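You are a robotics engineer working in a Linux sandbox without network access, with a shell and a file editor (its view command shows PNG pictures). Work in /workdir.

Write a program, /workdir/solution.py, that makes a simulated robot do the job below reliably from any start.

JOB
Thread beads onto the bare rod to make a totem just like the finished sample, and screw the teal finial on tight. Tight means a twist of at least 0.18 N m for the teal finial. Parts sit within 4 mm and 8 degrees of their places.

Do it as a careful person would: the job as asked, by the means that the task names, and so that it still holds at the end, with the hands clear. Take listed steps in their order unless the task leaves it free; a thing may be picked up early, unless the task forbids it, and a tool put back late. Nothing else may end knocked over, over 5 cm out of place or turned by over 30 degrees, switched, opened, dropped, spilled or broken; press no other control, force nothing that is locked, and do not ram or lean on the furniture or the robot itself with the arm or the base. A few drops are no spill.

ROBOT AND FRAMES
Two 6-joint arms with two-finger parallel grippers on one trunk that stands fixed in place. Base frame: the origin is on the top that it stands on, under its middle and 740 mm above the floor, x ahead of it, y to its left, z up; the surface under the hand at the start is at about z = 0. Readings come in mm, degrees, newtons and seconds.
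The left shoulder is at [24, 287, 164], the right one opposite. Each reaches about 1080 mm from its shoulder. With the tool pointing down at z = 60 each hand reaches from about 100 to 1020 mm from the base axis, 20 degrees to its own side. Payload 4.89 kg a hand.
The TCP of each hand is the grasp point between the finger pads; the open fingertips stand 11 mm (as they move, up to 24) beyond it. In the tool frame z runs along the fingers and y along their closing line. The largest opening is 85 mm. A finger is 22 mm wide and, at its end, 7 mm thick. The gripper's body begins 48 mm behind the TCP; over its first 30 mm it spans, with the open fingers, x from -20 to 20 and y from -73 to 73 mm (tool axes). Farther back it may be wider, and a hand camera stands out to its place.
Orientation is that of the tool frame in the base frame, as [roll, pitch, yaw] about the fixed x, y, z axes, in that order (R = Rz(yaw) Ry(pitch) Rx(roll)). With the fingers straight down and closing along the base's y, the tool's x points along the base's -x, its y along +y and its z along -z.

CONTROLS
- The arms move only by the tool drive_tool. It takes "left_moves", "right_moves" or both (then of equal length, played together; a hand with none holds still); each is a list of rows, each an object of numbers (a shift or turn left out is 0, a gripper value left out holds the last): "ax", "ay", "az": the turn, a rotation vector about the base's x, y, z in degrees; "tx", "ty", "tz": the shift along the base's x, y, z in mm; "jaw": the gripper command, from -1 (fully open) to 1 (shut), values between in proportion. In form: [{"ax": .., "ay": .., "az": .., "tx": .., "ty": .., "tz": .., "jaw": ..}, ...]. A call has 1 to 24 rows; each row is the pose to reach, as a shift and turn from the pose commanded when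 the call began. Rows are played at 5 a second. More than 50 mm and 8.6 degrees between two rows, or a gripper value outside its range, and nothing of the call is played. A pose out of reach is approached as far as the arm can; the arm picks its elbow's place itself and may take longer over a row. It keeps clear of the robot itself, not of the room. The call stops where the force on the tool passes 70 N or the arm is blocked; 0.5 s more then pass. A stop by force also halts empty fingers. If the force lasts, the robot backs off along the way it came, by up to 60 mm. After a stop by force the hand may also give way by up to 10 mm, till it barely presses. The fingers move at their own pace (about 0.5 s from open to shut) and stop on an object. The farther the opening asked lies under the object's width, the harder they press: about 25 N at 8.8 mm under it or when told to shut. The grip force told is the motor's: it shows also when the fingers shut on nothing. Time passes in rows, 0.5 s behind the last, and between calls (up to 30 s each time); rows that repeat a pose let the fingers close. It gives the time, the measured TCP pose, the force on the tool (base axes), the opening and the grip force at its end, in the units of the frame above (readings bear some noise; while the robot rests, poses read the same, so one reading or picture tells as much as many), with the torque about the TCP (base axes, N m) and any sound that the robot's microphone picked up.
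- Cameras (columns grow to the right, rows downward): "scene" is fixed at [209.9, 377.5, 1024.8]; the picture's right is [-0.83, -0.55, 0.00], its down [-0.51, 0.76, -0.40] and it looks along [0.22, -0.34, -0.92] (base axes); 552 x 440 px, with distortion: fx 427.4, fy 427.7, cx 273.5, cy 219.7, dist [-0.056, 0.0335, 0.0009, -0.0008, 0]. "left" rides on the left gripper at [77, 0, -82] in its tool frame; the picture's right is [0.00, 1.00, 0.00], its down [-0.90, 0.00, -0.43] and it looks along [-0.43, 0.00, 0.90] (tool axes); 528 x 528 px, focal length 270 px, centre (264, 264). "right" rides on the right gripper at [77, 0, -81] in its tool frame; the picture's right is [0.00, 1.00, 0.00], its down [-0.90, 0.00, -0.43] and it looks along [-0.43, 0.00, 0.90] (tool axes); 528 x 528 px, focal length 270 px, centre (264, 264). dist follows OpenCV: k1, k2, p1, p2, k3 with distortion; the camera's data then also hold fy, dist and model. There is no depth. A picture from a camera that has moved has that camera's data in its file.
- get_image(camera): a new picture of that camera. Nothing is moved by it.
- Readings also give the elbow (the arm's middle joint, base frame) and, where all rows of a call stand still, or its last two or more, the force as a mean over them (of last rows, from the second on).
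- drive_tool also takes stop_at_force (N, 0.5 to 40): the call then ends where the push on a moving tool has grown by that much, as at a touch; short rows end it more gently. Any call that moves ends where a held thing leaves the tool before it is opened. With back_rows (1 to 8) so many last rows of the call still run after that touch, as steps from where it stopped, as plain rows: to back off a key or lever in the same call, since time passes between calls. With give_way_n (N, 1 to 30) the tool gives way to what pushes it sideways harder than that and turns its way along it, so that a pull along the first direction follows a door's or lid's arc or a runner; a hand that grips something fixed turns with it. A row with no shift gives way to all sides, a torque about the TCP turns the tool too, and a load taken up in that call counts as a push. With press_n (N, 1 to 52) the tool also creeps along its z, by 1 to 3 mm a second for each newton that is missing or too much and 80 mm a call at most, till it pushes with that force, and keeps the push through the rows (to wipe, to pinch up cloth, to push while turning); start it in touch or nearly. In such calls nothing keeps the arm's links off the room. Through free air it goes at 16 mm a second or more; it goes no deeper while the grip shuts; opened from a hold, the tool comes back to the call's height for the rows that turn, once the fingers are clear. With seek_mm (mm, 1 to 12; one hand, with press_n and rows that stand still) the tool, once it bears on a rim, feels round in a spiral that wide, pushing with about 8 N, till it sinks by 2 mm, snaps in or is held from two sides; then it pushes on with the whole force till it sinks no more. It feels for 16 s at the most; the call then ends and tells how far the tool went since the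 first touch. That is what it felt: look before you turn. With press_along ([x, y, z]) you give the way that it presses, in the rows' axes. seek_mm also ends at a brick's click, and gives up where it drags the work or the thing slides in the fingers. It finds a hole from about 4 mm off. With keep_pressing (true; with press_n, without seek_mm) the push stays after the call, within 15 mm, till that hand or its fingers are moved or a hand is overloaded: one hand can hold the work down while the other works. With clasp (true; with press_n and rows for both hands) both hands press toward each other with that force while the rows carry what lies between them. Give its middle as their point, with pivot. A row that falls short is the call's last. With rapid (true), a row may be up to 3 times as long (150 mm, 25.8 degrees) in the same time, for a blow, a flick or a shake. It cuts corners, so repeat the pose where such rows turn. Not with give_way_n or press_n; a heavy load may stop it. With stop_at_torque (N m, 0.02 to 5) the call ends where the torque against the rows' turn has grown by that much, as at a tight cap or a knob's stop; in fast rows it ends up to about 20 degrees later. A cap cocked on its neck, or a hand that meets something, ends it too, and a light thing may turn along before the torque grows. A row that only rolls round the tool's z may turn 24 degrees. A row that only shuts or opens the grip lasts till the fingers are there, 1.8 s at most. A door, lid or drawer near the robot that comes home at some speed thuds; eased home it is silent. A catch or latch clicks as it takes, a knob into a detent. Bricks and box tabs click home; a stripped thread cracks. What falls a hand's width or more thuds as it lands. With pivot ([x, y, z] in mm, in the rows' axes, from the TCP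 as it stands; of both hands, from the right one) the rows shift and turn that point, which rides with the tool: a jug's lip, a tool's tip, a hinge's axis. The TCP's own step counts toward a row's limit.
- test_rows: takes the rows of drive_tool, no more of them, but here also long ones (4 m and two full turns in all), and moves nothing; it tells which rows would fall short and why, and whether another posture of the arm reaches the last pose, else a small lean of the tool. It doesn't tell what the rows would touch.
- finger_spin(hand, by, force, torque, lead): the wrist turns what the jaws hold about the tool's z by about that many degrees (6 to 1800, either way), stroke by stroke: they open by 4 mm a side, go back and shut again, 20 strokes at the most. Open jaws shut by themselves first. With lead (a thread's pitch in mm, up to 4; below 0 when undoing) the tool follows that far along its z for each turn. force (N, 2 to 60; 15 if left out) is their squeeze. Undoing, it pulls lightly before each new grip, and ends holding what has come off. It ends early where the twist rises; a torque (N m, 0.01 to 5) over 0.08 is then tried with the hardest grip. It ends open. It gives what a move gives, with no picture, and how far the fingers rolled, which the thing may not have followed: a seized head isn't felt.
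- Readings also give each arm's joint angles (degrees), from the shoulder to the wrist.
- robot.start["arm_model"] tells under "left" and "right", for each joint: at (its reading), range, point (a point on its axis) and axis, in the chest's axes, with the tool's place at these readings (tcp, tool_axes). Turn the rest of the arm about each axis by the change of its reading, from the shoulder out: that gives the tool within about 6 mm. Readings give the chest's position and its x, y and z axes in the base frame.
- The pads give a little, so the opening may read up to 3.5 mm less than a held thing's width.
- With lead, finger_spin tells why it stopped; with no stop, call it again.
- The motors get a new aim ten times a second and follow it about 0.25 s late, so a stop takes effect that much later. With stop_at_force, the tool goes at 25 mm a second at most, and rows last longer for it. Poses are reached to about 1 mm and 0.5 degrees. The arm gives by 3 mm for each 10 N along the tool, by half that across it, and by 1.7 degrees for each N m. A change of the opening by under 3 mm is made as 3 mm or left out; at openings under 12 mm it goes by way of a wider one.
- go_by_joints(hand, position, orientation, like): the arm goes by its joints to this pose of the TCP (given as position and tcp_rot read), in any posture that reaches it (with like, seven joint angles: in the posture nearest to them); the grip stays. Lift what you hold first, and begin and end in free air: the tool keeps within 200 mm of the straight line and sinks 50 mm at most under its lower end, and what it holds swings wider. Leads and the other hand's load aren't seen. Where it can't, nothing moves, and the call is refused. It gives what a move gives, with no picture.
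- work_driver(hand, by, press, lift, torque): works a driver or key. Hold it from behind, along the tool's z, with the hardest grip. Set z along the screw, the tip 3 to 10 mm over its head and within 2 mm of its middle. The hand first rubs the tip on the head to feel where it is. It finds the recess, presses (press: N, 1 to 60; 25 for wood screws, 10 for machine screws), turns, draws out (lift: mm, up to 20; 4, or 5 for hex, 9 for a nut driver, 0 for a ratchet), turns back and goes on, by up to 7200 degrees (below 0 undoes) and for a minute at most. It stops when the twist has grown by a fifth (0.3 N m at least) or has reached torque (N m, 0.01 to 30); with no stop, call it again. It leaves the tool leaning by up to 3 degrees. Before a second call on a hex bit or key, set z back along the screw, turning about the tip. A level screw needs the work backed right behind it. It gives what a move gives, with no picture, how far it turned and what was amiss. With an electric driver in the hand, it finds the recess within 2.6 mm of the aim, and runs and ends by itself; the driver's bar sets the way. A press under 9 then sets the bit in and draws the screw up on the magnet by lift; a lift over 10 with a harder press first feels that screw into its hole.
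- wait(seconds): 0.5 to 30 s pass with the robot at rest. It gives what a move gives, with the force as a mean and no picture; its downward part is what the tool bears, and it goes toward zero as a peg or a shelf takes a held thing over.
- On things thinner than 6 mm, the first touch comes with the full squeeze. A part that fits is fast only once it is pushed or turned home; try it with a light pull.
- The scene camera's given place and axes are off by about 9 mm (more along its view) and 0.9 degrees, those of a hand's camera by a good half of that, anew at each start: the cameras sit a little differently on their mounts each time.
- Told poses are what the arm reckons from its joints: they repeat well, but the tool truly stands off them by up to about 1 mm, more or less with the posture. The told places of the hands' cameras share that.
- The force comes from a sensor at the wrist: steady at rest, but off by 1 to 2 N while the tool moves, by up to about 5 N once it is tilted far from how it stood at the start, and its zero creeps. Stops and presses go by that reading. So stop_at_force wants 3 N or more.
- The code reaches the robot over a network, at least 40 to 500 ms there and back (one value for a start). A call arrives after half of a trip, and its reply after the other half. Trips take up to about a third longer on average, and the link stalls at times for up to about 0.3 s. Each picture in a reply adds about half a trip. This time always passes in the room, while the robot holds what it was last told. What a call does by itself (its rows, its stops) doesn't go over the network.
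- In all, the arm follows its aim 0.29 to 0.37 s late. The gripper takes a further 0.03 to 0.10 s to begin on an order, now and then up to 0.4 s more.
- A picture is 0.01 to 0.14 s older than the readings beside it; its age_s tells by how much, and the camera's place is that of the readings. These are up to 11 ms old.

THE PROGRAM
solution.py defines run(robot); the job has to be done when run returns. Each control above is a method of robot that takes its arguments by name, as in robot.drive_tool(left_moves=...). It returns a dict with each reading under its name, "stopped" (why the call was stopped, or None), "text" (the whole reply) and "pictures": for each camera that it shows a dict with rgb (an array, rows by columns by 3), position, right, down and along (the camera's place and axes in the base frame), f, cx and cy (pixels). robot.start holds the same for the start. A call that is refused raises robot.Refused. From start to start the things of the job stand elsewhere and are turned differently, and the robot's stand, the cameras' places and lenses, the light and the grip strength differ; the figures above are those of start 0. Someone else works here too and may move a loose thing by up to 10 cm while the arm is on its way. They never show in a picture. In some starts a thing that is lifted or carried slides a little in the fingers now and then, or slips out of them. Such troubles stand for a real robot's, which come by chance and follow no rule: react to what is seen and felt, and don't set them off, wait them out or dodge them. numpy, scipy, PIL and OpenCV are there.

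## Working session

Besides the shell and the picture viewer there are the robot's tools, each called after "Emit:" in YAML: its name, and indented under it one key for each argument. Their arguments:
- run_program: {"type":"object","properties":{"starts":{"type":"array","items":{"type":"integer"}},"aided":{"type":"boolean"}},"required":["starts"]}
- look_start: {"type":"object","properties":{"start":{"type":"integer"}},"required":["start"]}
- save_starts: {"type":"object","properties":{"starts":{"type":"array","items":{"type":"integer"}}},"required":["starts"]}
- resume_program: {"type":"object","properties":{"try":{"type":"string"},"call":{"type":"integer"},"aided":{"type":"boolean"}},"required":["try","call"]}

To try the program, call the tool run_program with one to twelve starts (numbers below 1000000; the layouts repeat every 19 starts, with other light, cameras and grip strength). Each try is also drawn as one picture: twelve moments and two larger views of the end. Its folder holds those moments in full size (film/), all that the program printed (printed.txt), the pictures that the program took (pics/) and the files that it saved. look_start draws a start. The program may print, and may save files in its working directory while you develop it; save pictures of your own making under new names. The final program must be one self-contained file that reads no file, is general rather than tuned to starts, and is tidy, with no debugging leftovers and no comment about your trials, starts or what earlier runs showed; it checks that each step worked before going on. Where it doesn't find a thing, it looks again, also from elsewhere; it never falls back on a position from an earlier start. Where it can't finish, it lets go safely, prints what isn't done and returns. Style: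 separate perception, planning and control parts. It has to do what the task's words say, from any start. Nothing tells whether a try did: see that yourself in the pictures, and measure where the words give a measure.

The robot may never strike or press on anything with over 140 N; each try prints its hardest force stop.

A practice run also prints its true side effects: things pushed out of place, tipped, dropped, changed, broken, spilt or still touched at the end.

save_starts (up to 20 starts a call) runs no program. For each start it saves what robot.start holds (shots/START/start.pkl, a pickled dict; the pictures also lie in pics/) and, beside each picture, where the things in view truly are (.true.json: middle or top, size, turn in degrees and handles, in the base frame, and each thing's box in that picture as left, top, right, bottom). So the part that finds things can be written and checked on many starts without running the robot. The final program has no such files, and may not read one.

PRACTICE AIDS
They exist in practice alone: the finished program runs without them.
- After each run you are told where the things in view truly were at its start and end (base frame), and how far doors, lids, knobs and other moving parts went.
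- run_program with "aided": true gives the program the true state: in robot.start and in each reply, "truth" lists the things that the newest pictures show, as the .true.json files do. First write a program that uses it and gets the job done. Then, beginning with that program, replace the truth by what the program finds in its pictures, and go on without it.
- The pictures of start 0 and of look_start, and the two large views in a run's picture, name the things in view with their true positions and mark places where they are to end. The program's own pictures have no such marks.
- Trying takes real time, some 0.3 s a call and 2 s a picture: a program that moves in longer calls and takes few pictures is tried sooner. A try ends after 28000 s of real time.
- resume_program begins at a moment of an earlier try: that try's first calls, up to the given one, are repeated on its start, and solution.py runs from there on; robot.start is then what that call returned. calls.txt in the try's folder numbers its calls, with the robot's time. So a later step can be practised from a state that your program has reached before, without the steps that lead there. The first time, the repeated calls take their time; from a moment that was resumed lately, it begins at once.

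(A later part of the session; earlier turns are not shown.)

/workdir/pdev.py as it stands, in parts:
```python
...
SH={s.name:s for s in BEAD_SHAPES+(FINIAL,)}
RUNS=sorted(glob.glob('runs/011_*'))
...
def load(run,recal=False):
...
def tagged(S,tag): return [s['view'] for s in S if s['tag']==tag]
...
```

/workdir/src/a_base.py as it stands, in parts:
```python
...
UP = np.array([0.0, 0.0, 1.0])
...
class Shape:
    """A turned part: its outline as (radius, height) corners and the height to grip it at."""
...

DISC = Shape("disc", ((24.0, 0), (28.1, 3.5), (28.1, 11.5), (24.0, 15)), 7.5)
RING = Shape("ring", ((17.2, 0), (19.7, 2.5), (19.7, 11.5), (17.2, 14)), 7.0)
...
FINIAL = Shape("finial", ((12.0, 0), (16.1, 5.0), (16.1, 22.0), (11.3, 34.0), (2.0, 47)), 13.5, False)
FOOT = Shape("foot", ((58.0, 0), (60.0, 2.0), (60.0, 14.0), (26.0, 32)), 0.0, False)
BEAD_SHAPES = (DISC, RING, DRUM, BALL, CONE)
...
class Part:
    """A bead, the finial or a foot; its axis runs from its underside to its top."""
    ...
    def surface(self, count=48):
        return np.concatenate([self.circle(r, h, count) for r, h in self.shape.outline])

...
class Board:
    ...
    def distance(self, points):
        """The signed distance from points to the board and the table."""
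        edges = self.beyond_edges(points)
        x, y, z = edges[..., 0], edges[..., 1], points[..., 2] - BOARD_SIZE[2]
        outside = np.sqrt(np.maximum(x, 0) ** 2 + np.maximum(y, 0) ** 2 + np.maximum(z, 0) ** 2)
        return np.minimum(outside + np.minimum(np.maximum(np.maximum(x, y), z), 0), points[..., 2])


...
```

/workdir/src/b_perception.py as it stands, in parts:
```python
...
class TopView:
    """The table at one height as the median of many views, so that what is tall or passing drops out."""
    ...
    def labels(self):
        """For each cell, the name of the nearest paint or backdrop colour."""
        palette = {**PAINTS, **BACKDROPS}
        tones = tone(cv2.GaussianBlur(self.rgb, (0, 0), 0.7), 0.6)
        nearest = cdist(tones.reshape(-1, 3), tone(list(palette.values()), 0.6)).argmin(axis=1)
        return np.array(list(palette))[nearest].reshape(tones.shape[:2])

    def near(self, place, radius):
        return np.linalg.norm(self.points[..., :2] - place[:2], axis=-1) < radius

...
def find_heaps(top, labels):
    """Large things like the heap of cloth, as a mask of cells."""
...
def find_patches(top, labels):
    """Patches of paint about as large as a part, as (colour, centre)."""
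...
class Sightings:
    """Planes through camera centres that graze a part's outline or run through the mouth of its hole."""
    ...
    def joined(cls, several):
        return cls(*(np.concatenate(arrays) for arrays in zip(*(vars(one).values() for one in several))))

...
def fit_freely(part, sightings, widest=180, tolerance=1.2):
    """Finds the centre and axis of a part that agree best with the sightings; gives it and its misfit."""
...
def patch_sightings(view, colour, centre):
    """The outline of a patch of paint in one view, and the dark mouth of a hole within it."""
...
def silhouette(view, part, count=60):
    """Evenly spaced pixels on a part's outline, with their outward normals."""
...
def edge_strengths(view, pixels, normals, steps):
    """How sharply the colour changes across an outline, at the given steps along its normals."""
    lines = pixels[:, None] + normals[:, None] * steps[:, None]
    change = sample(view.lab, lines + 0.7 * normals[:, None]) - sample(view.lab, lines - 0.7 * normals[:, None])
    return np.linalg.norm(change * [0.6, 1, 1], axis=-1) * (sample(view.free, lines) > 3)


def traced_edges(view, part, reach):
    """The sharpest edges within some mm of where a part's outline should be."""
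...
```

```bash
cd /workdir && cat src/d_hands.py && cat aided_tail.py && cat data_tail.py && cat pdev.py && cat t1.py
```

```text
# =====================================================================================
# Control: moving the hands, and the steps of the job
# =====================================================================================


class Slipped(Trouble):
    """A held part has left the fingers."""


class Hands:
    """Turns poses into rows for the robot and keeps track of its readings."""
    ROWS_PER_CALL = 24
    ROW_SHIFT = 44.0
    ROW_TURN = 7.7

    def __init__(self, robot):
        self.robot = robot
        self.joints = {}
        self.opening = dict.fromkeys(SIDES, FULL_OPENING)
        self.held = dict.fromkeys(SIDES)
        self.take_in(robot.start)
        self.aim = {side: self.pose(side) for side in SIDES}

    def take_in(self, reading):
        self.reading = reading
        for side in SIDES:
            self.joints[side] = np.array(reading[f"{side}_joint angles"])[Arm.MOVING]

    def pose(self, side):
        frame = Rotation.from_euler("xyz", self.reading[f"{side}_tcp_rot"], degrees=True).as_matrix()
        return Pose(np.array(self.reading[f"{side}_position"], dtype=float), frame)

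    def gap(self, side):
        return self.reading[f"{side}_finger_gap"]

    def force(self, side):
        return np.array(self.reading.get(f"{side}_mean force", self.reading[f"{side}_ft_force"]), dtype=float)

    def holds(self, side, shape):
        return -5.0 < self.gap(side) - 2 * shape.radius < 3.5

    def rows(self, side, poses):
        """Rows for as many of the poses as one call can take."""
        aim, rows, before = self.aim[side], [], np.zeros(3)
        for pose in poses[:self.ROWS_PER_CALL]:
            rotation = turn_between(aim.frame, pose.frame)
            if rows and np.linalg.norm(rotation - before) > self.ROW_TURN + 0.8:
                break
            values = np.concatenate([pose.place - aim.place, rotation, [1 - 2 * self.opening[side] / FULL_OPENING]])
            rows.append(dict(zip(("tx", "ty", "tz", "ax", "ay", "az", "jaw"), map(float, values))))
            before = rotation
        return rows

    def play(self, side, poses, **options):
        """Moves through closely spaced poses; tells whether a touch that was asked for ended the move."""
        while poses:
            rows = self.rows(side, poses)
            self.take_in(self.robot.drive_tool(**{f"{side}_moves": rows}, **options))
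            goal, poses = poses[len(rows) - 1], poses[len(rows):]
            pose, stopped = self.pose(side), self.reading["stopped"]
            short = (np.linalg.norm(pose.place - goal.place) > 5
                     or np.linalg.norm(turn_between(pose.frame, goal.frame)) > 3)
            self.aim[side] = pose if stopped or short or "press_n" in options else goal
            held = self.held[side]
            if held is not None and self.gap(side) < min(held.shape.height, 2 * held.shape.radius) - 5:
                self.held[side] = None
                raise Slipped(f"the {held.name} has left the {side} hand")
            if stopped and options:
                return True
            if stopped or (short and "press_n" not in options):
                raise Trouble(f"the {side} hand fell short: {stopped or 'it did not reach the pose'}")
        return False

    def line(self, side, goal, step=ROW_SHIFT, settle=0, **options):
        """Moves straight to a pose and stays there for some rows."""
        start = self.aim[side]
        shift, rotation = goal.place - start.place, turn_between(start.frame, goal.frame)
        count = int(np.ceil(max(np.linalg.norm(shift) / step, np.linalg.norm(rotation) / self.ROW_TURN, 1)))
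        poses = [Pose(start.place + share * shift, turn(share * rotation) @ start.frame)
                 for share in np.arange(1, count + 1) / count]
        return self.play(side, poses + [goal] * settle, **options)

    def shift(self, side, shift, **options):
        return self.line(side, self.aim[side].shifted(shift), **options)

    def set_opening(self, side, opening):
        if opening > 0:
            self.held[side] = None
        self.opening[side] = min(opening, FULL_OPENING)
        self.play(side, [self.aim[side]] * 2)


import pickle,time
ORDER=[('blue',DISC),('white',RING),('red',DRUM),('green',CONE),('yellow',BALL),('white',DISC),('black',RING),('green',DRUM),('orange',CONE),('blue',BALL),('yellow',DISC),('red',RING)]
SH={s.name:s for s in BEAD_SHAPES+(FINIAL,)}
LENS=np.array([77.,0,-82])
class Dev:
    def __init__(s,robot):
        s.robot=robot; s.H=Hands(robot); s.scene=Scene(); s.P=Planner(robot.start,s.scene,s.H.joints); s.T={}; s.shots=[]
        s.upd(robot.start)
    def upd(s,r):
        for t in r['truth']: s.T[t['name']]=t
        s.scene.loose[:]=[s.part(t) for n,t in s.T.items() if (n.endswith('bead') or n.endswith('finial')) and (n.split()[0],SH[n.split()[1]]) not in s.scene.stack and t['centre'][2]<50]
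    def part(s,t):
        c,sh=t['name'].split()[:2]; p=Part(c,SH[sh],np.array(t['centre']),UP)
        if t['tilt']==0 and t['centre'][2]<50: p.centre[2]=t['foot_top_z'][0]+p.shape.height/2
        return p
    def shot(s,c,tag,**kw):
        r=s.robot.get_image(camera=c); s.upd(r)
        s.shots.append(dict(tag=tag,cam=c,reply=r,last={k:v for k,v in s.H.reading.items() if k not in('pictures','truth')},**kw))
    def rep(s,h,tag):
        L=s.H.reading
        print(' ',tag,h,L[h+'_position'],'stop',str(L['stopped'])[:150],'F',np.round(s.H.force(h),1),'gap',L[h+'_finger_gap'],'t',L['time_s'],[l for l in L['text'].split('\n') if l.startswith('heard')])
    def go(s,h,goal,without=None,settle=1):
        H=s.H; t=time.time()
        op=H.opening[h] if H.held[h] is None else 2*H.held[h].shape.radius
        cs=s.P.route(h,goal,op,H.held[h],without); poses=[]
        for a,b in zip(cs,cs[1:]):
            q=s.P.leg(h,a,b,42.); poses+=[s.P.arms[h].pose(x) for x in q[1:]]+[s.P.arms[h].pose(b)]
        poses[-2:]=[goal]*(1+settle)
        t=time.time()-t
        H.play(h,poses); s.rep(h,'go %d legs %d rows %.1fs'%(len(cs)-1,len(poses),t))
    def park(s,h):
        m=1 if h=='left' else -1
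        s.go(h,Pose(np.array([380.,m*430,470]),tool_frames(UP,heading(-m*15.),0)),settle=0)
    def look(s,h,target,dist,slant,tag,unlike=(),**kw):
        v=s.P.viewpoints(h,np.array(target,float),dist,slant,LENS,unlike)
        if not v: print('no view',tag); return
        s.go(h,v[0][1],settle=2); s.shot(h,tag,**kw)
        return unit(np.array(target)-(v[0][1].place+v[0][1].frame@LENS))
    def survey(s):
        H=s.H
        for h in SIDES:
            p=H.pose(h); H.line(h,Pose(np.array([p.place[0],p.place[1],450]),p.frame))
        for h in SIDES: s.park(h)
        s.P.resting=dict(H.joints)
        for h,m in (('left',1),('right',-1)):
            for x,y,z,yaw,lean in [(400,380,430,0,-10),(470,330,430,75,-5),(400,200,430,-80,5),(430,60,430,0,0),(330,130,430,-20,-28),(400,250,430,0,25)]:
                s.go(h,Pose(np.array([x,m*y,z],float),tool_frames(UP,heading(m*float(yaw)),lean)),settle=2); s.shot(h,'survey')
            s.park(h)
        sc=s.scene; T=s.T
        sc.foot=standing('brown',FOOT,T['totem foot']['centre'],12); sc.sample=np.array(T['finished sample totem']['centre'][:2])
        b=T.get('bead board'); sc.board=Board(np.array(b['centre'][:2]),b['yaw']+90) if b else Board(np.array([365.,40]),0.)
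        if 'orange t-shirt' in T:
            c=np.array(T['orange t-shirt']['centre'])*[1,1,0]; sc.clutter.append((c,c+135*UP,115.))
def run(robot):
    D=Dev(robot)
    try: job(D)
    finally: pickle.dump(D.shots,open('shots.pkl','wb'))
def job(D):
    H,P,sc=D.H,D.P,D.scene
    D.survey(); last='right'
    for z in (110,190,280): D.look('right',[*sc.sample,z],240,84,'sample')
    for kind in ORDER:
      for attempt in range(4):
       try:
        part=next(p for p in sc.loose if p.kind==kind); print('==',part.name,part.centre)
        t=time.time(); G=P.grasps(part,(39,44,48,-52,-57),39); t1=time.time()-t
        g=next(g for g in G if P.seatings(g.side,g.held,part)); h=g.side
        print('  grasps',len(G),'%.1f %.1f'%(t1,time.time()-t),h,'merit %.1f'%g.merit,'held',np.round(g.held.centre,1),np.round(g.held.axis,2),'z',np.round(g.pose.frame[:,2],2))
        if h!=last: D.park(last); last=h
        H.opening[h]=g.opening
        D.go(h,g.pose.shifted(HOVER*UP),settle=2); D.shot(h,'hover',name=part.name)
        now=next(p for p in sc.loose if p.kind==kind)
        if np.linalg.norm(now.centre-part.centre)>2: print('MOVED',now.centre); continue
        H.line(h,g.pose.shifted(25*UP)); H.line(h,g.pose,step=6,settle=1,stop_at_force=6); D.rep(h,'down')
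        H.set_opening(h,0); D.rep(h,'shut'); D.shot(h,'shut',name=part.name)
        if not H.holds(h,part.shape): print('MISSED'); H.set_opening(h,g.opening); H.shift(h,HOVER*UP); continue
        H.held[h]=g.held
        H.shift(h,HOVER*UP); D.shot(h,'lift',name=part.name)
        seat=P.seatings(h,g.held,next((p for p in sc.loose if p.kind==kind),None))[0]
        rise=sc.rod_tip[2]+ABOVE_ROD-sc.stack_top[2]
        D.go(h,seat.shifted(rise*UP),settle=2); D.shot(h,'over',name=part.name)
        t=D.T[part.name+' bead']; print('  over',t['centre'],t['tilt'],D.T['totem foot']['centre'])
        f0=H.force(h)
        hit=H.shift(h,-(ABOVE_ROD+part.shape.height+3)*UP,step=3,settle=2,stop_at_force=4); D.rep(h,'insert')
        if hit: H.play(h,[H.aim[h]]*3,press_n=8,seek_mm=5,press_along=[0,0,-1]); D.rep(h,'seek')
        here=H.aim[h]; low=Pose(np.array([*here.place[:2],seat.place[2]+5]),here.frame)
        if low.place[2]<here.place[2]: H.line(h,low,step=10,settle=2,stop_at_force=8); D.rep(h,'slide')
        H.line(h,low.shifted(-8*UP),step=1,stop_at_force=4); D.rep(h,'seat %.1f'%seat.place[2])
        H.set_opening(h,2*part.shape.radius+GRIP_SLACK); D.rep(h,'open'); sc.stack.append(kind)
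        H.shift(h,-BACK_OFF*seat.frame[:,2],step=20); D.shot(h,'seated',name=part.name)
        t=D.T[part.name+' bead']; print('  seated',t['centre'],t['tilt'],D.T['totem foot'])
        break
       except Slipped as e:
        print('SLIP',e,H.reading['stopped'],H.reading['text'][-200:]); H.set_opening(h,85); H.shift(h,-40*H.aim[h].frame[:,2]); D.park(h); D.shot('scene','slip'); D.shot('left','slip'); D.shot('right','slip'); print(D.T[part.name+' bead'])
    part=next(p for p in sc.loose if p.shape is FINIAL)
    g=P.grasps(part,(0,),0)[0]; h=g.side
    if h!=last: D.park(last)
    part=next(p for p in sc.loose if p.shape is FINIAL); g=[g for g in P.grasps(part,(0,),0) if g.side==h][0]
    H.opening[h]=g.opening; print(g.held)
    D.go(h,g.pose.shifted(HOVER*UP),settle=2); D.shot(h,'hover',name=part.name)
    H.line(h,g.pose,step=6,settle=1,stop_at_force=6); H.set_opening(h,0); D.rep(h,'shut'); D.shot(h,'shut',name=part.name); H.held[h]=g.held
    H.shift(h,HOVER*UP); D.shot(h,'lift',name=part.name)
    seat=P.seatings(h,g.held)[0]; rise=sc.rod_tip[2]+ABOVE_ROD-sc.stack_top[2]
    D.go(h,seat.shifted(rise*UP),settle=2); D.shot(h,'over',name=part.name); print(D.T['teal finial'])
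    H.shift(h,-(ABOVE_ROD+12)*UP,step=1,stop_at_force=4); D.rep(h,'touch'); D.shot(h,'on',name=part.name); print(D.T['teal finial'])
    H.held[h]=None
    for i in range(4):
        H.take_in(D.robot.finger_spin(hand=h,by=720,force=20,torque=0.25,lead=1.25)); H.aim[h]=H.pose(h); H.opening[h]=H.gap(h)
        D.rep(h,'spin'); print(H.reading['text'].split('chest axes')[1][55:],H.reading[h+'_wrist_torque']); D.shot(h,'spin'); print(D.T['teal finial'],D.T['totem foot'])
    H.set_opening(h,60); H.shift(h,70*UP); D.park(h); D.shot('scene','end')
import pickle,time
ORDER=[('blue',DISC),('white',RING),('red',DRUM),('green',CONE),('yellow',BALL),('white',DISC),('black',RING),('green',DRUM),('orange',CONE),('blue',BALL),('yellow',DISC),('red',RING)]
SH={s.name:s for s in BEAD_SHAPES+(FINIAL,)}
LENS=np.array([77.,0,-82])
class Dev:
    def __init__(s,robot):
        s.robot=robot; s.H=Hands(robot); s.scene=Scene(); s.P=Planner(robot.start,s.scene,s.H.joints); s.T={}; s.shots=[]
        s.upd(robot.start)
    def upd(s,r):
        for t in r['truth']: s.T[t['name']]=t
        s.scene.loose[:]=[s.part(t) for n,t in s.T.items() if (n.endswith('bead') or n.endswith('finial')) and (n.split()[0],SH[n.split()[1]]) not in s.scene.stack and t['centre'][2]<50]
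    def part(s,t):
        c,sh=t['name'].split()[:2]; p=Part(c,SH[sh],np.array(t['centre']),UP)
        if t['tilt']==0 and t['centre'][2]<50: p.centre[2]=t['foot_top_z'][0]+p.shape.height/2
        return p
    def shot(s,c,tag,**kw):
        r=s.robot.get_image(camera=c); s.upd(r)
        s.shots.append(dict(tag=tag,cam=c,T=dict(s.T),reply=r,last={k:v for k,v in s.H.reading.items() if k not in('pictures','truth')},**kw))
    def rep(s,h,tag):
        L=s.H.reading
        if 0: print(' ',tag,h,L[h+'_position'],'stop',str(L['stopped'])[:150],'F',np.round(s.H.force(h),1),'gap',L[h+'_finger_gap'],'t',L['time_s'],[l for l in L['text'].split('\n') if l.startswith('heard')])
    def go(s,h,goal,without=None,settle=1):
        H=s.H; t=time.time()
        op=H.opening[h] if H.held[h] is None else 2*H.held[h].shape.radius
        cs=s.P.route(h,goal,op,H.held[h],without); poses=[]
        for a,b in zip(cs,cs[1:]):
            q=s.P.leg(h,a,b,42.); poses+=[s.P.arms[h].pose(x) for x in q[1:]]+[s.P.arms[h].pose(b)]
        poses[-2:]=[goal]*(1+settle)
        t=time.time()-t
        H.play(h,poses); s.rep(h,'go %d legs %d rows %.1fs'%(len(cs)-1,len(poses),t))
    def park(s,h):
        m=1 if h=='left' else -1
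        s.go(h,Pose(np.array([380.,m*430,470]),tool_frames(UP,heading(-m*15.),0)),settle=0)
    def look(s,h,target,dist,slant,tag,unlike=(),**kw):
        v=s.P.viewpoints(h,np.array(target,float),dist,slant,LENS,unlike)
        if not v: print('no view',tag); return
        s.go(h,v[0][1],settle=2); s.shot(h,tag,**kw)
        return unit(np.array(target)-(v[0][1].place+v[0][1].frame@LENS))
    def survey(s):
        H=s.H
        for h in SIDES:
            p=H.pose(h); H.line(h,Pose(np.array([p.place[0],p.place[1],450]),p.frame))
        for h in SIDES: s.park(h)
        s.P.resting=dict(H.joints)
        for h,m in (('left',1),('right',-1)):
            for x,y,z,yaw,lean in [(400,400,430,0,-12),(440,380,430,80,-15),(480,200,430,20,-30),(400,30,430,0,-12),(330,130,430,-20,-28),(370,230,430,-85,-12),(360,220,430,0,12)]:
                s.go(h,Pose(np.array([x,m*y,z],float),tool_frames(UP,heading(m*float(yaw)),lean)),settle=2); s.shot(h,'survey')
            s.park(h)
        sc=s.scene; T=s.T
        sc.foot=standing('brown',FOOT,T['totem foot']['centre'],12); sc.sample=np.array(T['finished sample totem']['centre'][:2])
        b=T.get('bead board'); sc.board=Board(np.array(b['centre'][:2]),b['yaw']+90) if b else Board(np.array([365.,40]),0.)
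        if 'orange t-shirt' in T:
            c=np.array(T['orange t-shirt']['centre'])*[1,1,0]; sc.clutter.append((c,c+135*UP,115.))
def run(robot):
    D=Dev(robot)
    try: job(D)
    finally: pickle.dump(D.shots,open('shots.pkl','wb'))
def job(D):
    H,P,sc=D.H,D.P,D.scene
    D.survey(); last='right'
    for z in (110,190,280): D.look('right',[*sc.sample,z],240,84,'sample')
    for name in [p.name for p in sorted(sc.loose,key=lambda p:p.centre[1])]:
        part=next(p for p in sc.loose if p.name==name)
        G=P.grasps(part,(39,44,48,-52,-57),39) or P.grasps(part,UPRIGHT_LEANS,0)
        if not G: print('no grasp',name,part.centre); continue
        g=G[0]; h=g.side
        if h!=last: D.park(last); last=h
        H.opening[h]=g.opening
        try: D.go(h,g.pose.shifted(HOVER*UP),settle=2); D.shot(h,'hover',name=part.name)
        except NoRoute: print('no route',name)
    D.park(last)
import numpy as np; np.set_printoptions(suppress=True,linewidth=200)
import pickle,json,sys,time,glob,os
DEBUG=True
exec(open('src/a_base.py').read()+open('src/b_perception.py').read())
SH={s.name:s for s in BEAD_SHAPES+(FINIAL,)}
RUNS=sorted(glob.glob('runs/011_*'))
def mkview(s):
    h=s['cam']; L=s['last']
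    return View(s['reply']['pictures'][h],Pose(np.array(L[h+'_position'],float),Rotation.from_euler('xyz',L[h+'_tcp_rot'],degrees=True).as_matrix()),L[h+'_finger_gap'])
def load(run,recal=False):
    S=[s for s in pickle.load(open(run+'/shots.pkl','rb')) if s['cam']!='scene']
    for s in S: s['view']=mkview(s)
    f='tmp/cal_'+os.path.basename(run)+'.pkl'
    if recal or not os.path.exists(f):
        t=time.time(); cal={h:calibrate([s['view'] for s in S if s['cam']==h and s['tag']=='survey']) for h in SIDES}
        print(run,{h:np.round(e.mount,2) for h,e in cal.items()},'%.1fs'%(time.time()-t)); pickle.dump({h:vars(c) for h,c in cal.items()},open(f,'wb'))
    cal=pickle.load(open(f,'rb'))
    for s in S: s['view'].correct(Calibration(**cal[s['cam']]))
    T={}
    for s in S:
        for t in s['reply']['truth']: T.setdefault(t['name'],t)
    return S,T
def tagged(S,tag): return [s['view'] for s in S if s['tag']==tag]
def sheet(ims,cols,name='tmp/a.png'):
    H=max(i.shape[0] for i in ims); W=max(i.shape[1] for i in ims)
    ims=[np.pad(i,((0,H-i.shape[0]),(0,W-i.shape[1]),(0,0))) for i in ims]
    while len(ims)%cols: ims.append(ims[0]*0)
    cv2.imwrite(name,np.vstack([np.hstack(ims[i:i+cols]) for i in range(0,len(ims),cols)])[:,:,::-1])
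def true_part(t):
    c,sh=t['name'].split()[:2]; p=Part(c,SH[sh],np.array(t['centre'],float),UP)
    if t['tilt'] in (0,180) and t['centre'][2]<50: p.centre[2]=t['foot_top_z'][0]+p.shape.height/2
    return p
def overlay(v,parts,half=None,k=4,gamma=1.5,size=None):
    c=v.project(parts[0].centre); half=half or int(34*v.scale(parts[0].centre)); k=size/2/half if size else k
    M=np.array([[k,0,(half-c[0])*k],[0,k,(half-c[1])*k]]); n=int(round(2*half*k))
    im=cv2.warpAffine((255*np.clip(v.rgb/255,0,1)**(1/gamma)).astype(np.uint8),M,(n,n),flags=cv2.INTER_CUBIC)
    for p,col in zip(parts,[(255,0,255),(0,255,255),(255,255,0)]*9):
        for q in silhouette(v,p,50)[0]: cv2.circle(im,tuple(int(round(x)) for x in M@[*q,1]),1,col,-1)
    return np.ascontiguousarray(im[::-1,::-1])
from pdev import *
import pdev; pdev.DEBUG=False
import collections; out=collections.defaultdict(list); false=[]; keep=[]
for r in RUNS:
    S,T=load(r); V=tagged(S,'survey')
    f=np.array(T['totem foot']['centre']); s=np.array(T['finished sample totem']['centre'])
    top=TopView(V,22.); L=top.labels(); L[top.near(f,58)|top.near(s,105)]='table'
    L[find_heaps(top,L)]='cloth'; t0=time.time(); n=0
    for c,p in find_patches(top,L):
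        per=[patch_sightings(v,c,p) for v in V]; nv=sum(map(bool,per)); nh=sum(len(x)==2 for x in per)
        t=min((t for k,t in T.items() if k.endswith(('bead','finial'))),key=lambda t:np.linalg.norm(p[:2]-t['centre'][:2])); true=np.linalg.norm(p[:2]-t['centre'][:2])<12 and t['name'].startswith(c)
        if nv<2:
            if true: print('FEW VIEWS',r,t['name'])
            continue
        sg=Sightings.joined(sum(per,[]))
        fits=sorted([fit_freely(Part(c,sh,p,UP),sg) for sh in ((FINIAL,) if c=='teal' else BEAD_SHAPES)],key=lambda x:x[1])
        if not true: false.append((round(fits[0][1],2),nv,c,np.round(p[:2]))); continue
        n+=1; sh=SH[t['name'].split()[1]]; q,m=next(x for x in fits if x[0].shape is sh)
        tl=q.tilt if not sh.reversible else min(q.tilt,180-q.tilt); tt=t['tilt'] if not sh.reversible else min(t['tilt'],180-t['tilt'])
        z=t['centre'][2] if t['tilt'] else t['foot_top_z'][0]+sh.height/2
        other=min([x[1] for x in fits if x[0].shape is not sh]+[9])
        out[t['name']].append([*(q.centre-[*t['centre'][:2],z]),tl-tt,m,other-m,nv,nh])
        if tt and sh is not FINIAL or other<m: print(r[-2:],t['name'],'tilt',t['tilt'],'fit %.0f'%q.tilt,np.round(q.centre-t['centre'],1),[(x[0].shape.name,round(float(x[1]),2)) for x in fits[:2]])
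    print(r[-2:],n,'%.1fs'%(time.time()-t0))
for k,v in sorted(out.items()):
    v=np.array(v); print('%-17s'%k,'xy max %.1f'%np.abs(v[:,:2]).max(),'z %.1f..%.1f'%(v[:,2].min(),v[:,2].max()),'tilt %.0f..%.0f'%(v[:,3].min(),v[:,3].max()),'misfit %.2f..%.2f'%(v[:,4].min(),v[:,4].max()),'margin %.2f'%v[:,5].min(),'views',v[:,6].min(),'holes',v[:,7].min())
print(sorted(false,key=lambda x:x[0])[:8])
```

```bash
cd /workdir && python - <<'E'
import re
s=open('src/a_base.py').read()
old=s[s.index('DISC = Shape'):s.index('FOOT = Shape')]
new='''DISC = Shape("disc", ((14.0, 0), (26.9, 0.8), (28.2, 3.3), (28.2, 11.7), (26.9, 14.2), (14.0, 15)), 7.5)
RING = Shape("ring", ((17.3, 0), (19.8, 2.4), (19.8, 11.6), (17.3, 14)), 7.0)
DRUM = Shape("drum", ((13.4, 0), (15.2, 1.7), (15.2, 22.3), (13.4, 24)), 12.0)
BALL = Shape("ball", ((13.0, 0), (18.1, 3.5), (19.6, 8.6), (19.6, 19.4), (18.1, 24.5), (13.0, 28)), 14.0)
CONE = Shape("cone", ((21.7, 0), (24.8, 2.4), (24.8, 10.5), (12.0, 24)), 5.5, False)
FINIAL = Shape("finial", ((12.4, 0), (16.0, 5.9), (16.0, 20.8), (12.6, 30.4), (1.1, 47)), 13.5, False)
'''
open('src/a_base.py','w').write(s.replace(old,new))
E
python t1.py 2>&1 | tail -70; cat all.txt | cut -c1-400 | head -30
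```

```text
19 red drum bead tilt 32 fit 32 [0.1 0.2 0.3] [('drum', 0.35), ('ring', 1.25)]
19 blue ball bead tilt 0 fit 174 [-0.9  0.   2.2] [('ring', 0.27), ('ball', 0.28)]
19 15 1.2s
21 yellow ball bead tilt 90 fit 90 [ 0.7 -0.2 -1.4] [('ball', 0.28), ('ring', 0.42)]
21 green cone bead tilt 26 fit 28 [ 0.4 -1.1  0.6] [('cone', 0.27), ('ball', 1.25)]
21 15 1.3s
22 15 1.2s
26 red drum bead tilt 90 fit 84 [-0.3 -0.8 -0.7] [('drum', 0.53), ('ring', 1.26)]
26 black ring bead tilt 0 fit 2 [-0.4 -0.9  0. ] [('ball', 0.95), ('ring', 0.98)]
26 15 1.2s
27 red drum bead tilt 90 fit 88 [-0.6  0.4 -0.3] [('drum', 0.43), ('ring', 1.29)]
27 black ring bead tilt 0 fit 3 [-1.2  0.3  0.9] [('ball', 1.01), ('ring', 1.09)]
27 15 1.1s
29 green ball bead tilt 0 fit 177 [ 0.1 -0.4  1.4] [('ring', 0.17), ('ball', 0.17)]
29 blue ball bead tilt 27 fit 29 [ 0.9 -0.3  0.2] [('ball', 0.24), ('ring', 0.59)]
29 15 1.0s
30 red ring bead tilt 26 fit 23 [ 0.3 -0.9 -0.6] [('ring', 0.41), ('ball', 0.88)]
30 green cone bead tilt 20 fit 22 [-0.5 -0.4 -0.3] [('cone', 0.24), ('ball', 1.35)]
30 15 1.3s
37 red drum bead tilt 90 fit 96 [-0.9  0.  -2.1] [('drum', 0.6), ('ring', 1.31)]
37 orange cone bead tilt 0 fit 2 [-0.1 -0.5  1.7] [('disc', 0.78), ('cone', 1.04)]
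37 green cone bead tilt 23 fit 22 [-0.2  0.  -1. ] [('cone', 0.21), ('ball', 1.32)]
37 green ball bead tilt 0 fit 5 [-0.8  0.3  1.9] [('ring', 0.41), ('ball', 0.43)]
37 blue ball bead tilt 0 fit 6 [-1.2  0.3 -0.5] [('ring', 0.31), ('ball', 0.34)]
37 15 1.5s
black ring bead   xy max 1.3 z -1.5..0.9 tilt 1..3 misfit 0.35..1.46 margin -0.08 views 5.0 holes 4.0
blue ball bead    xy max 1.4 z -0.5..2.2 tilt 1..6 misfit 0.22..0.34 margin -0.03 views 6.0 holes 6.0
blue disc bead    xy max 1.8 z 0.5..2.6 tilt 1..7 misfit 0.20..0.56 margin 1.10 views 8.0 holes 8.0
blue drum bead    xy max 1.5 z -0.4..2.2 tilt 5..8 misfit 0.34..0.43 margin 1.03 views 9.0 holes 9.0
green ball bead   xy max 1.4 z 0.0..2.3 tilt 1..5 misfit 0.15..0.43 margin -0.01 views 9.0 holes 9.0
green cone bead   xy max 1.1 z -1.0..0.8 tilt -1..2 misfit 0.12..0.27 margin 0.98 views 8.0 holes 8.0
green drum bead   xy max 1.1 z 0.5..2.9 tilt 2..6 misfit 0.23..0.46 margin 0.97 views 9.0 holes 9.0
orange cone bead  xy max 2.1 z -0.1..2.1 tilt 0..2 misfit 0.38..1.04 margin -0.26 views 9.0 holes 9.0
red drum bead     xy max 1.2 z -2.1..1.3 tilt -6..4 misfit 0.26..0.60 margin 0.70 views 7.0 holes 2.0
red ring bead     xy max 1.7 z -1.2..2.6 tilt -3..7 misfit 0.12..0.41 margin 0.13 views 6.0 holes 6.0
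teal finial       xy max 1.2 z -2.9..0.5 tilt -8..15 misfit 0.50..0.96 margin 8.04 views 10.0 holes 0.0
white disc bead   xy max 0.9 z 1.6..5.8 tilt 1..11 misfit 0.38..0.63 margin 0.53 views 10.0 holes 10.0
white ring bead   xy max 1.2 z 1.6..4.9 tilt 5..14 misfit 0.35..0.56 margin 0.29 views 11.0 holes 11.0
yellow ball bead  xy max 2.8 z -1.4..4.4 tilt -0..7 misfit 0.28..0.71 margin 0.08 views 5.0 holes 2.0
yellow disc bead  xy max 1.5 z 1.2..3.8 tilt 0..6 misfit 0.47..0.94 margin 1.02 views 6.0 holes 6.0
[(np.float64(0.81), 10, 'green', array([ 337., -193.])), (np.float64(0.94), 11, 'green', array([ 355., -143.])), (np.float64(1.0), 11, 'green', array([ 353., -126.])), (np.float64(1.01), 10, 'green', array([ 381., -274.])), (np.float64(1.02), 11, 'green', array([327., -45.])), (np.float64(1.14), 11, 'green', array([ 374., -168.])), (np.float64(2.02), 6, 'black', array([113., 381.])), (np.float64(2.19), 4, 'black', array([ 101., -476.]))]
== 0 [577.2, 141.3, 303.8] [501.8, -250.6, 339.8] [180.0, 0.0, 180.0] [-180.0, 0.0, 180.0] [ 209.9  377.5 1024.8] 427.4 270.5 (528, 528, 3)
    bead board [334.0, 23.0, 6.0] [740.0, 320.0, 12.0] -89.0 0 [0.0, 12.0]
    black ring bead [413.0, 162.0, 19.0] [40.0, 38.0, 14.0] 96.0 0 [12.0, 26.0]
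    blue ball bead [134.0, 21.0, 14.0] [40.0, 38.0, 28.0] 5.0 0 [0.0, 28.0]
    blue disc bead [469.0, -1.0, 20.0] [57.0, 54.0, 15.0] 29.0 0 [12.0, 27.0]
    finished sample totem [597.0, -199.0, 177.0] [135.0, 135.0, 353.0] -98.0 0 [0.0, 353.0]
    green cone bead [241.0, -333.0, 24.0] [50.0, 48.0, 24.0] -90.0 0 [12.0, 36.0]
    green drum bead [407.0, -181.0, 24.0] [31.0, 29.0, 24.0] 48.0 0 [12.0, 36.0]
    orange cone bead [417.0, 232.0, 24.0] [50.0, 48.0, 24.0] -11.0 0 [12.0, 36.0]
    red drum bead [160.0, -65.0, 17.0] [31.0, 29.0, 24.0] -24.0 32 [-3.0, 37.0]
    red ring bead [428.0, -323.0, 19.0] [40.0, 38.0, 14.0] -160.0 0 [12.0, 26.0]
    teal finial [338.0, -192.0, 36.0] [33.0, 33.0, 47.0] 91.0 0 [12.0, 59.0]
    totem foot [334.0, 23.0, 155.0] [120.0, 120.0, 286.0] -89.0 0 [12.0, 298.0]
    white disc bead [299.0, -115.0, 20.0] [57.0, 54.0, 15.0] 75.0 0 [12.0, 27.0]
    white ring bead [449.0, -105.0, 19.0] [40.0, 38.0, 14.0] -53.0 0 [12.0, 26.0]
    yellow ball bead [376.0, 388.0, 26.0] [40.0, 38.0, 28.0] 41.0 0 [12.0, 40.0]
    yellow disc bead [332.0, 148.0, 20.0] [57.0, 54.0, 15.0] -89.0 0 [12.0, 27.0]
== 1 [515.1, 222.5, 327.7] [576.4, -264.4, 285.1] [-180.0, 0.0, -180.0] [-180.0, 0.0, -180.0] [ 320.2  516.5 1344.2] 555.6 270.5 (528, 528, 3)
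    bead board [375.0, 25.0, 6.0] [740.0, 320.0, 12.0] -90.0 0 [0.0, 12.0]
    black ring bead [395.0, 120.0, 19.0] [40.0, 38.0, 14.0] 174.0 0 [12.0, 26.0]
    blue ball bead [229.0, -15.0, 26.0] [40.0, 38.0, 28.0] -88.0 0 [12.0, 40.0]
    blue disc bead [473.0, 214.0, 20.0] [57.0, 54.0, 15.0] -170.0 0 [12.0, 27.0]
    finished sample totem [652.0, -147.0, 177.0] [135.0, 135.0, 353.0] -97.0 0 [0.0, 353.0]
    green cone bead [216.0, -196.0, 24.0] [50.0, 48.0, 24.0] 179.0 0 [12.0, 36.0]
    green drum bead [426.0, -180.0, 24.0] [31.0, 29.0, 24.0] -130.0 0 [12.0, 36.0]
    orange cone bead [341.0, 239.0, 24.0] [50.0, 48.0, 24.0] 58.0 0 [12.0, 36.0]
    red drum bead [187.0, 40.0, 12.0] [31.0, 29.0, 24.0] 45.0 0 [0.0, 24.0]
    red ring bead [331.0, -288.0, 19.0] [40.0, 38.0, 14.0] -15.0 0 [12.0, 26.0]
    teal finial [332.0, -178.0, 26.0] [33.0, 33.0, 47.0] -7.0 106 [1.0, 50.0]
    totem foot [352.0, 19.0, 155.0] [120.0, 120.0, 286.0] -1.0 0 [12.0, 298.0]
```

View /workdir/start0/pics/000_scene.png

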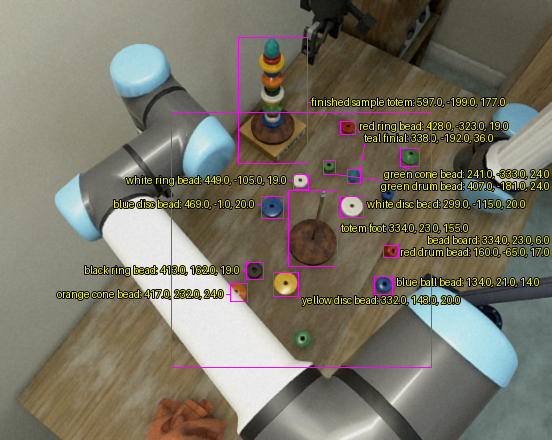

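```bash
cd /workdir && cat > t3.py <<'E'
from pdev import *
import pdev; pdev.DEBUG=False
import collections
def refined(part,views,holes,reaches=(4.0,2.5)):
    for reach in reaches:
        sg=Sightings.joined([traced_edges(v,part,reach) for v in views]+holes)
        part,m=fit_freely(part,sg,12,0.8)
    return part,m
def escore(part,views):
    tot=[]
    for v in views:
        px,n=silhouette(v,part); e=edge_strengths(v,px,n,np.array([-.4,0,.4])).max(axis=1); tot.append(np.sqrt(e).mean())
    return np.mean(tot)
out=collections.defaultdict(list); false=[]
for r in RUNS:
    S,T=load(r); V=tagged(S,'survey'); b=T['bead board']; board=Board(np.array(b['centre'][:2]),b['yaw']+90)
    f=np.array(T['totem foot']['centre']); s=np.array(T['finished sample totem']['centre'])
    top=TopView(V,22.); L=top.labels(); L[top.near(f,58)|top.near(s,105)]='table'
    L[find_heaps(top,L)]='cloth'; t0=time.time(); n=0
    for c,p in find_patches(top,L):
        per=[patch_sightings(v,c,p) for v in V]; vs=[v for v,x in zip(V,per) if x]; holes=[x[1] for x in per if len(x)==2]
        t=min((t for k,t in T.items() if k.endswith(('bead','finial'))),key=lambda t:np.linalg.norm(p[:2]-t['centre'][:2])); true=np.linalg.norm(p[:2]-t['centre'][:2])<12 and t['name'].startswith(c)
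        if len(vs)<2: continue
        sg=Sightings.joined(sum(per,[]))
        fits=sorted([fit_freely(Part(c,sh,p,UP),sg) for sh in ((FINIAL,) if c=='teal' else BEAD_SHAPES)],key=lambda x:x[1])[:3]
        fits=[(*refined(q,vs,holes),m) for q,m in fits]
        fits=[(q,m,m0,board.distance(q.surface()).min(),escore(q,vs)) for q,m,m0 in fits]
        if not true: false.append((c,np.round(p[:2]),[np.round(x[1:],2) for x in fits[:1]])); continue
        sh=SH[t['name'].split()[1]]; q,m,m0,gap,es=next(x for x in fits if x[0].shape is sh)
        tl=q.tilt if not sh.reversible else min(q.tilt,180-q.tilt); tt=t['tilt'] if not sh.reversible else min(t['tilt'],180-t['tilt'])
        z=t['centre'][2] if t['tilt'] else t['foot_top_z'][0]+sh.height/2
        o=[x for x in fits if x[0].shape is not sh] or [(0,9,9,9,0)]
        out[t['name']].append([*(q.centre-[*t['centre'][:2],z]),tl-tt,m,min(x[1] for x in o)-m,gap,es,es-max(x[4] for x in o)])
        if min(x[1] for x in o)-m<0.1 or es-max(x[4] for x in o)<0.1: print(r[-2:],t['name'],'tilt',t['tilt'],'fit %.0f'%q.tilt,[(x[0].shape.name,*[round(float(y),2) for y in x[1:]]) for x in fits[:2]])
    print(r[-2:],'%.1fs'%(time.time()-t0))
for k,v in sorted(out.items()):
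    v=np.array(v); print('%-17s'%k,'xy max %.1f'%np.abs(v[:,:2]).max(),'z %.1f..%.1f'%(v[:,2].min(),v[:,2].max()),'tilt %.0f..%.0f'%(v[:,3].min(),v[:,3].max()),'misfit %.2f..%.2f'%(v[:,4].min(),v[:,4].max()),'margin %.2f'%v[:,5].min(),'gap %.1f..%.1f'%(v[:,6].min(),v[:,6].max()),'es %.2f margin %.2f'%(v[:,7].min(),v[:,8].min()))
for x in sorted(false,key=lambda x:x[2][0][1])[:12]: print(x)
E
python t3.py 2>&1 | tail -70
```

```text
19 red ring bead tilt 0 fit 9 [('ring', 0.28, 0.37, -0.71, 4.13), ('ball', 0.49, 0.55, -9.44, 4.08)]
19 yellow ball bead tilt 0 fit 4 [('ball', 0.26, 0.64, 1.07, 4.41), ('ring', 0.36, 0.86, 8.06, 4.42)]
19 green ball bead tilt 0 fit 176 [('ball', 0.38, 0.28, 0.55, 3.34), ('ring', 0.51, 0.32, 9.56, 3.34)]
19 blue ball bead tilt 0 fit 174 [('ring', 0.43, 0.27, 7.56, 4.55), ('ball', 0.36, 0.28, 0.52, 4.54)]
19 2.3s
21 yellow ball bead tilt 90 fit 96 [('ball', 0.33, 0.28, -2.42, 4.23), ('ring', 0.44, 0.42, -2.12, 4.23)]
21 green ball bead tilt 0 fit 177 [('ball', 0.37, 0.25, -0.36, 3.39), ('ring', 0.49, 0.3, 4.49, 3.39)]
21 blue ball bead tilt 0 fit 178 [('ball', 0.4, 0.25, 0.85, 4.24), ('ring', 0.5, 0.31, 8.62, 4.24)]
21 white disc bead tilt 0 fit 166 [('disc', 0.8, 0.57, 0.48, 4.05), ('cone', 1.22, 1.22, -3.74, 3.77)]
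21 2.3s
22 red ring bead tilt 0 fit 7 [('ring', 0.49, 0.29, -1.42, 4.33), ('ball', 0.51, 0.42, -7.02, 4.15)]
22 yellow ball bead tilt 180 fit 9 [('ball', 0.36, 0.56, -2.76, 4.11), ('ring', 0.42, 0.83, 8.39, 4.17)]
22 green ball bead tilt 0 fit 2 [('ball', 0.38, 0.3, -0.63, 3.35), ('ring', 0.52, 0.32, 6.47, 3.34)]
22 blue ball bead tilt 0 fit 2 [('ball', 0.35, 0.24, -0.3, 4.49), ('ring', 0.41, 0.27, -0.19, 4.51)]
22 2.1s
26 yellow ball bead tilt 0 fit 3 [('ball', 0.2, 0.58, -0.81, 4.3), ('ring', 0.34, 0.76, 7.58, 4.3)]
26 green ball bead tilt 0 fit 2 [('ball', 0.25, 0.15, -0.83, 3.29), ('ring', 0.47, 0.29, 3.0, 3.29)]
26 blue ball bead tilt 0 fit 178 [('ball', 0.3, 0.22, -0.45, 4.18), ('ring', 0.46, 0.26, 3.21, 4.16)]
26 white disc bead tilt 0 fit 179 [('disc', 0.54, 0.62, 0.19, 3.82), ('cone', 1.28, 1.14, -3.84, 3.79)]
26 2.3s
27 red ring bead tilt 0 fit 2 [('ring', 0.31, 0.3, 0.65, 4.1), ('ball', 0.51, 0.48, -8.66, 4.01)]
27 yellow ball bead tilt 0 fit 177 [('ball', 0.29, 0.71, -0.76, 4.34), ('ring', 0.41, 0.83, 6.19, 4.34)]
27 green ball bead tilt 0 fit 174 [('ball', 0.46, 0.3, -1.67, 3.29), ('ring', 0.6, 0.44, 3.02, 3.29)]
27 blue ball bead tilt 0 fit 4 [('ball', 0.38, 0.22, 0.31, 4.36), ('ring', 0.44, 0.33, 5.86, 4.35)]
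27 black ring bead tilt 0 fit 3 [('ball', 0.82, 1.01, -6.81, 3.13), ('ring', 0.74, 1.09, 0.22, 3.24)]
27 2.1s
29 red ring bead tilt 0 fit 173 [('ring', 0.28, 0.12, -1.32, 4.41), ('ball', 0.49, 0.39, -10.71, 4.34)]
29 yellow ball bead tilt 0 fit 1 [('ball', 0.16, 0.62, 0.94, 4.43), ('ring', 0.26, 0.7, 7.5, 4.43)]
29 green ball bead tilt 0 fit 177 [('ring', 0.43, 0.17, 8.65, 3.43), ('ball', 0.33, 0.17, 0.07, 3.43)]
29 blue ball bead tilt 27 fit 29 [('ball', 0.31, 0.24, -0.04, 4.49), ('ring', 0.6, 0.59, 1.65, 4.48)]
29 white disc bead tilt 0 fit 12 [('disc', 0.7, 0.52, 0.21, 3.49), ('cone', 1.25, 1.32, -4.81, 3.25)]
29 2.0s
30 yellow ball bead tilt 0 fit 177 [('ball', 0.29, 0.5, -0.52, 4.16), ('ring', 0.4, 0.75, 6.24, 4.17)]
30 green ball bead tilt 0 fit 177 [('ball', 0.4, 0.25, -0.08, 3.15), ('ring', 0.52, 0.29, 8.33, 3.15)]
30 blue ball bead tilt 0 fit 177 [('ball', 0.34, 0.25, 0.32, 4.01), ('ring', 0.44, 0.3, 8.09, 4.01)]
30 2.4s
37 yellow ball bead tilt 0 fit 178 [('ball', 0.36, 0.7, 1.05, 3.73), ('ring', 0.27, 0.93, 9.11, 3.81)]
37 green ball bead tilt 0 fit 3 [('ring', 0.42, 0.41, 7.95, 2.89), ('ball', 0.44, 0.43, 0.06, 2.88)]
37 blue ball bead tilt 0 fit 5 [('ring', 0.39, 0.31, 7.6, 4.01), ('ball', 0.35, 0.34, -1.84, 4.01)]
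37 black ring bead tilt 0 fit 7 [('ring', 0.52, 0.85, -2.43, 2.49), ('ball', 0.82, 0.87, -11.7, 2.39)]
37 2.6s
black ring bead   xy max 1.3 z -0.9..1.0 tilt 3..7 misfit 0.30..0.74 margin 0.08 gap -2.6..0.2 es 2.49 margin 0.10
blue ball bead    xy max 1.3 z -0.7..1.8 tilt 2..6 misfit 0.30..0.40 margin 0.04 gap -1.8..0.9 es 4.01 margin -0.02
blue disc bead    xy max 1.5 z -0.2..2.1 tilt 1..5 misfit 0.27..0.44 margin 0.37 gap -0.9..1.2 es 3.71 margin 0.14
blue drum bead    xy max 1.2 z -0.6..1.6 tilt 3..6 misfit 0.27..0.44 margin 0.41 gap -2.0..0.7 es 3.80 margin 0.53
green ball bead   xy max 1.1 z -0.4..1.4 tilt 2..6 misfit 0.25..0.46 margin -0.02 gap -1.7..0.6 es 2.88 margin -0.01
green cone bead   xy max 1.2 z -1.6..0.6 tilt 1..3 misfit 0.27..0.40 margin 0.45 gap -1.4..0.5 es 3.03 margin 0.32
green drum bead   xy max 1.1 z -0.7..1.6 tilt 2..5 misfit 0.28..0.54 margin 0.40 gap -1.8..0.8 es 2.99 margin 0.53
orange cone bead  xy max 1.3 z 0.1..2.0 tilt 1..6 misfit 0.23..0.48 margin 0.37 gap -1.3..1.3 es 3.85 margin 0.59
red drum bead     xy max 1.2 z -2.0..1.1 tilt -6..6 misfit 0.42..0.56 margin 0.32 gap -3.2..0.8 es 3.67 margin 0.50
red ring bead     xy max 1.5 z -0.5..2.8 tilt 1..11 misfit 0.28..0.49 margin 0.03 gap -3.5..1.3 es 3.70 margin 0.05
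teal finial       xy max 1.3 z -1.5..1.8 tilt -5..4 misfit 0.21..0.41 margin 8.59 gap -1.7..1.2 es 3.12 margin 3.12
white disc bead   xy max 0.9 z 0.3..6.0 tilt 1..14 misfit 0.53..0.80 margin 0.01 gap -1.8..1.7 es 3.49 margin 0.03
white ring bead   xy max 1.3 z 0.4..4.8 tilt 3..17 misfit 0.57..0.75 margin 0.12 gap -1.5..0.6 es 3.65 margin 0.11
yellow ball bead  xy max 1.5 z -1.3..1.9 tilt -6..9 misfit 0.16..0.36 margin -0.08 gap -2.8..1.1 es 3.73 margin -0.08
yellow disc bead  xy max 1.1 z 0.3..2.0 tilt 1..9 misfit 0.34..0.60 margin 0.28 gap -1.8..1.9 es 3.98 margin 0.28
('green', array([ 337., -193.]), [array([0.36, 0.81, 3.81, 3.24])])
('green', array([ 355., -143.]), [array([ 0.53,  0.94, -1.28,  2.93])])
('green', array([ 353., -126.]), [array([ 0.9 ,  1.  , -5.88,  2.97])])
('green', array([ 381., -274.]), [array([ 0.75,  1.01, -4.08,  3.22])])
('green', array([327., -45.]), [array([ 0.88,  1.02, -4.65,  3.29])])
('green', array([ 374., -168.]), [array([ 0.87,  1.14, -5.58,  2.93])])
('black', array([113., 381.]), [array([ 1.16,  2.02, -2.06,  1.18])])
('black', array([ 101., -476.]), [array([0.62, 2.19, 1.87, 1.57])])
('white', array([635., 346.]), [array([  0.51,   2.25, -10.14,   1.34])])
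('black', array([  75., -506.]), [array([  1.11,   2.25, -18.07,   1.14])])
('white', array([585., 342.]), [array([ 0.57,  2.34, -6.88,  1.31])])
('black', array([  91., -469.]), [array([0.62, 2.36, 6.15, 1.56])])
```

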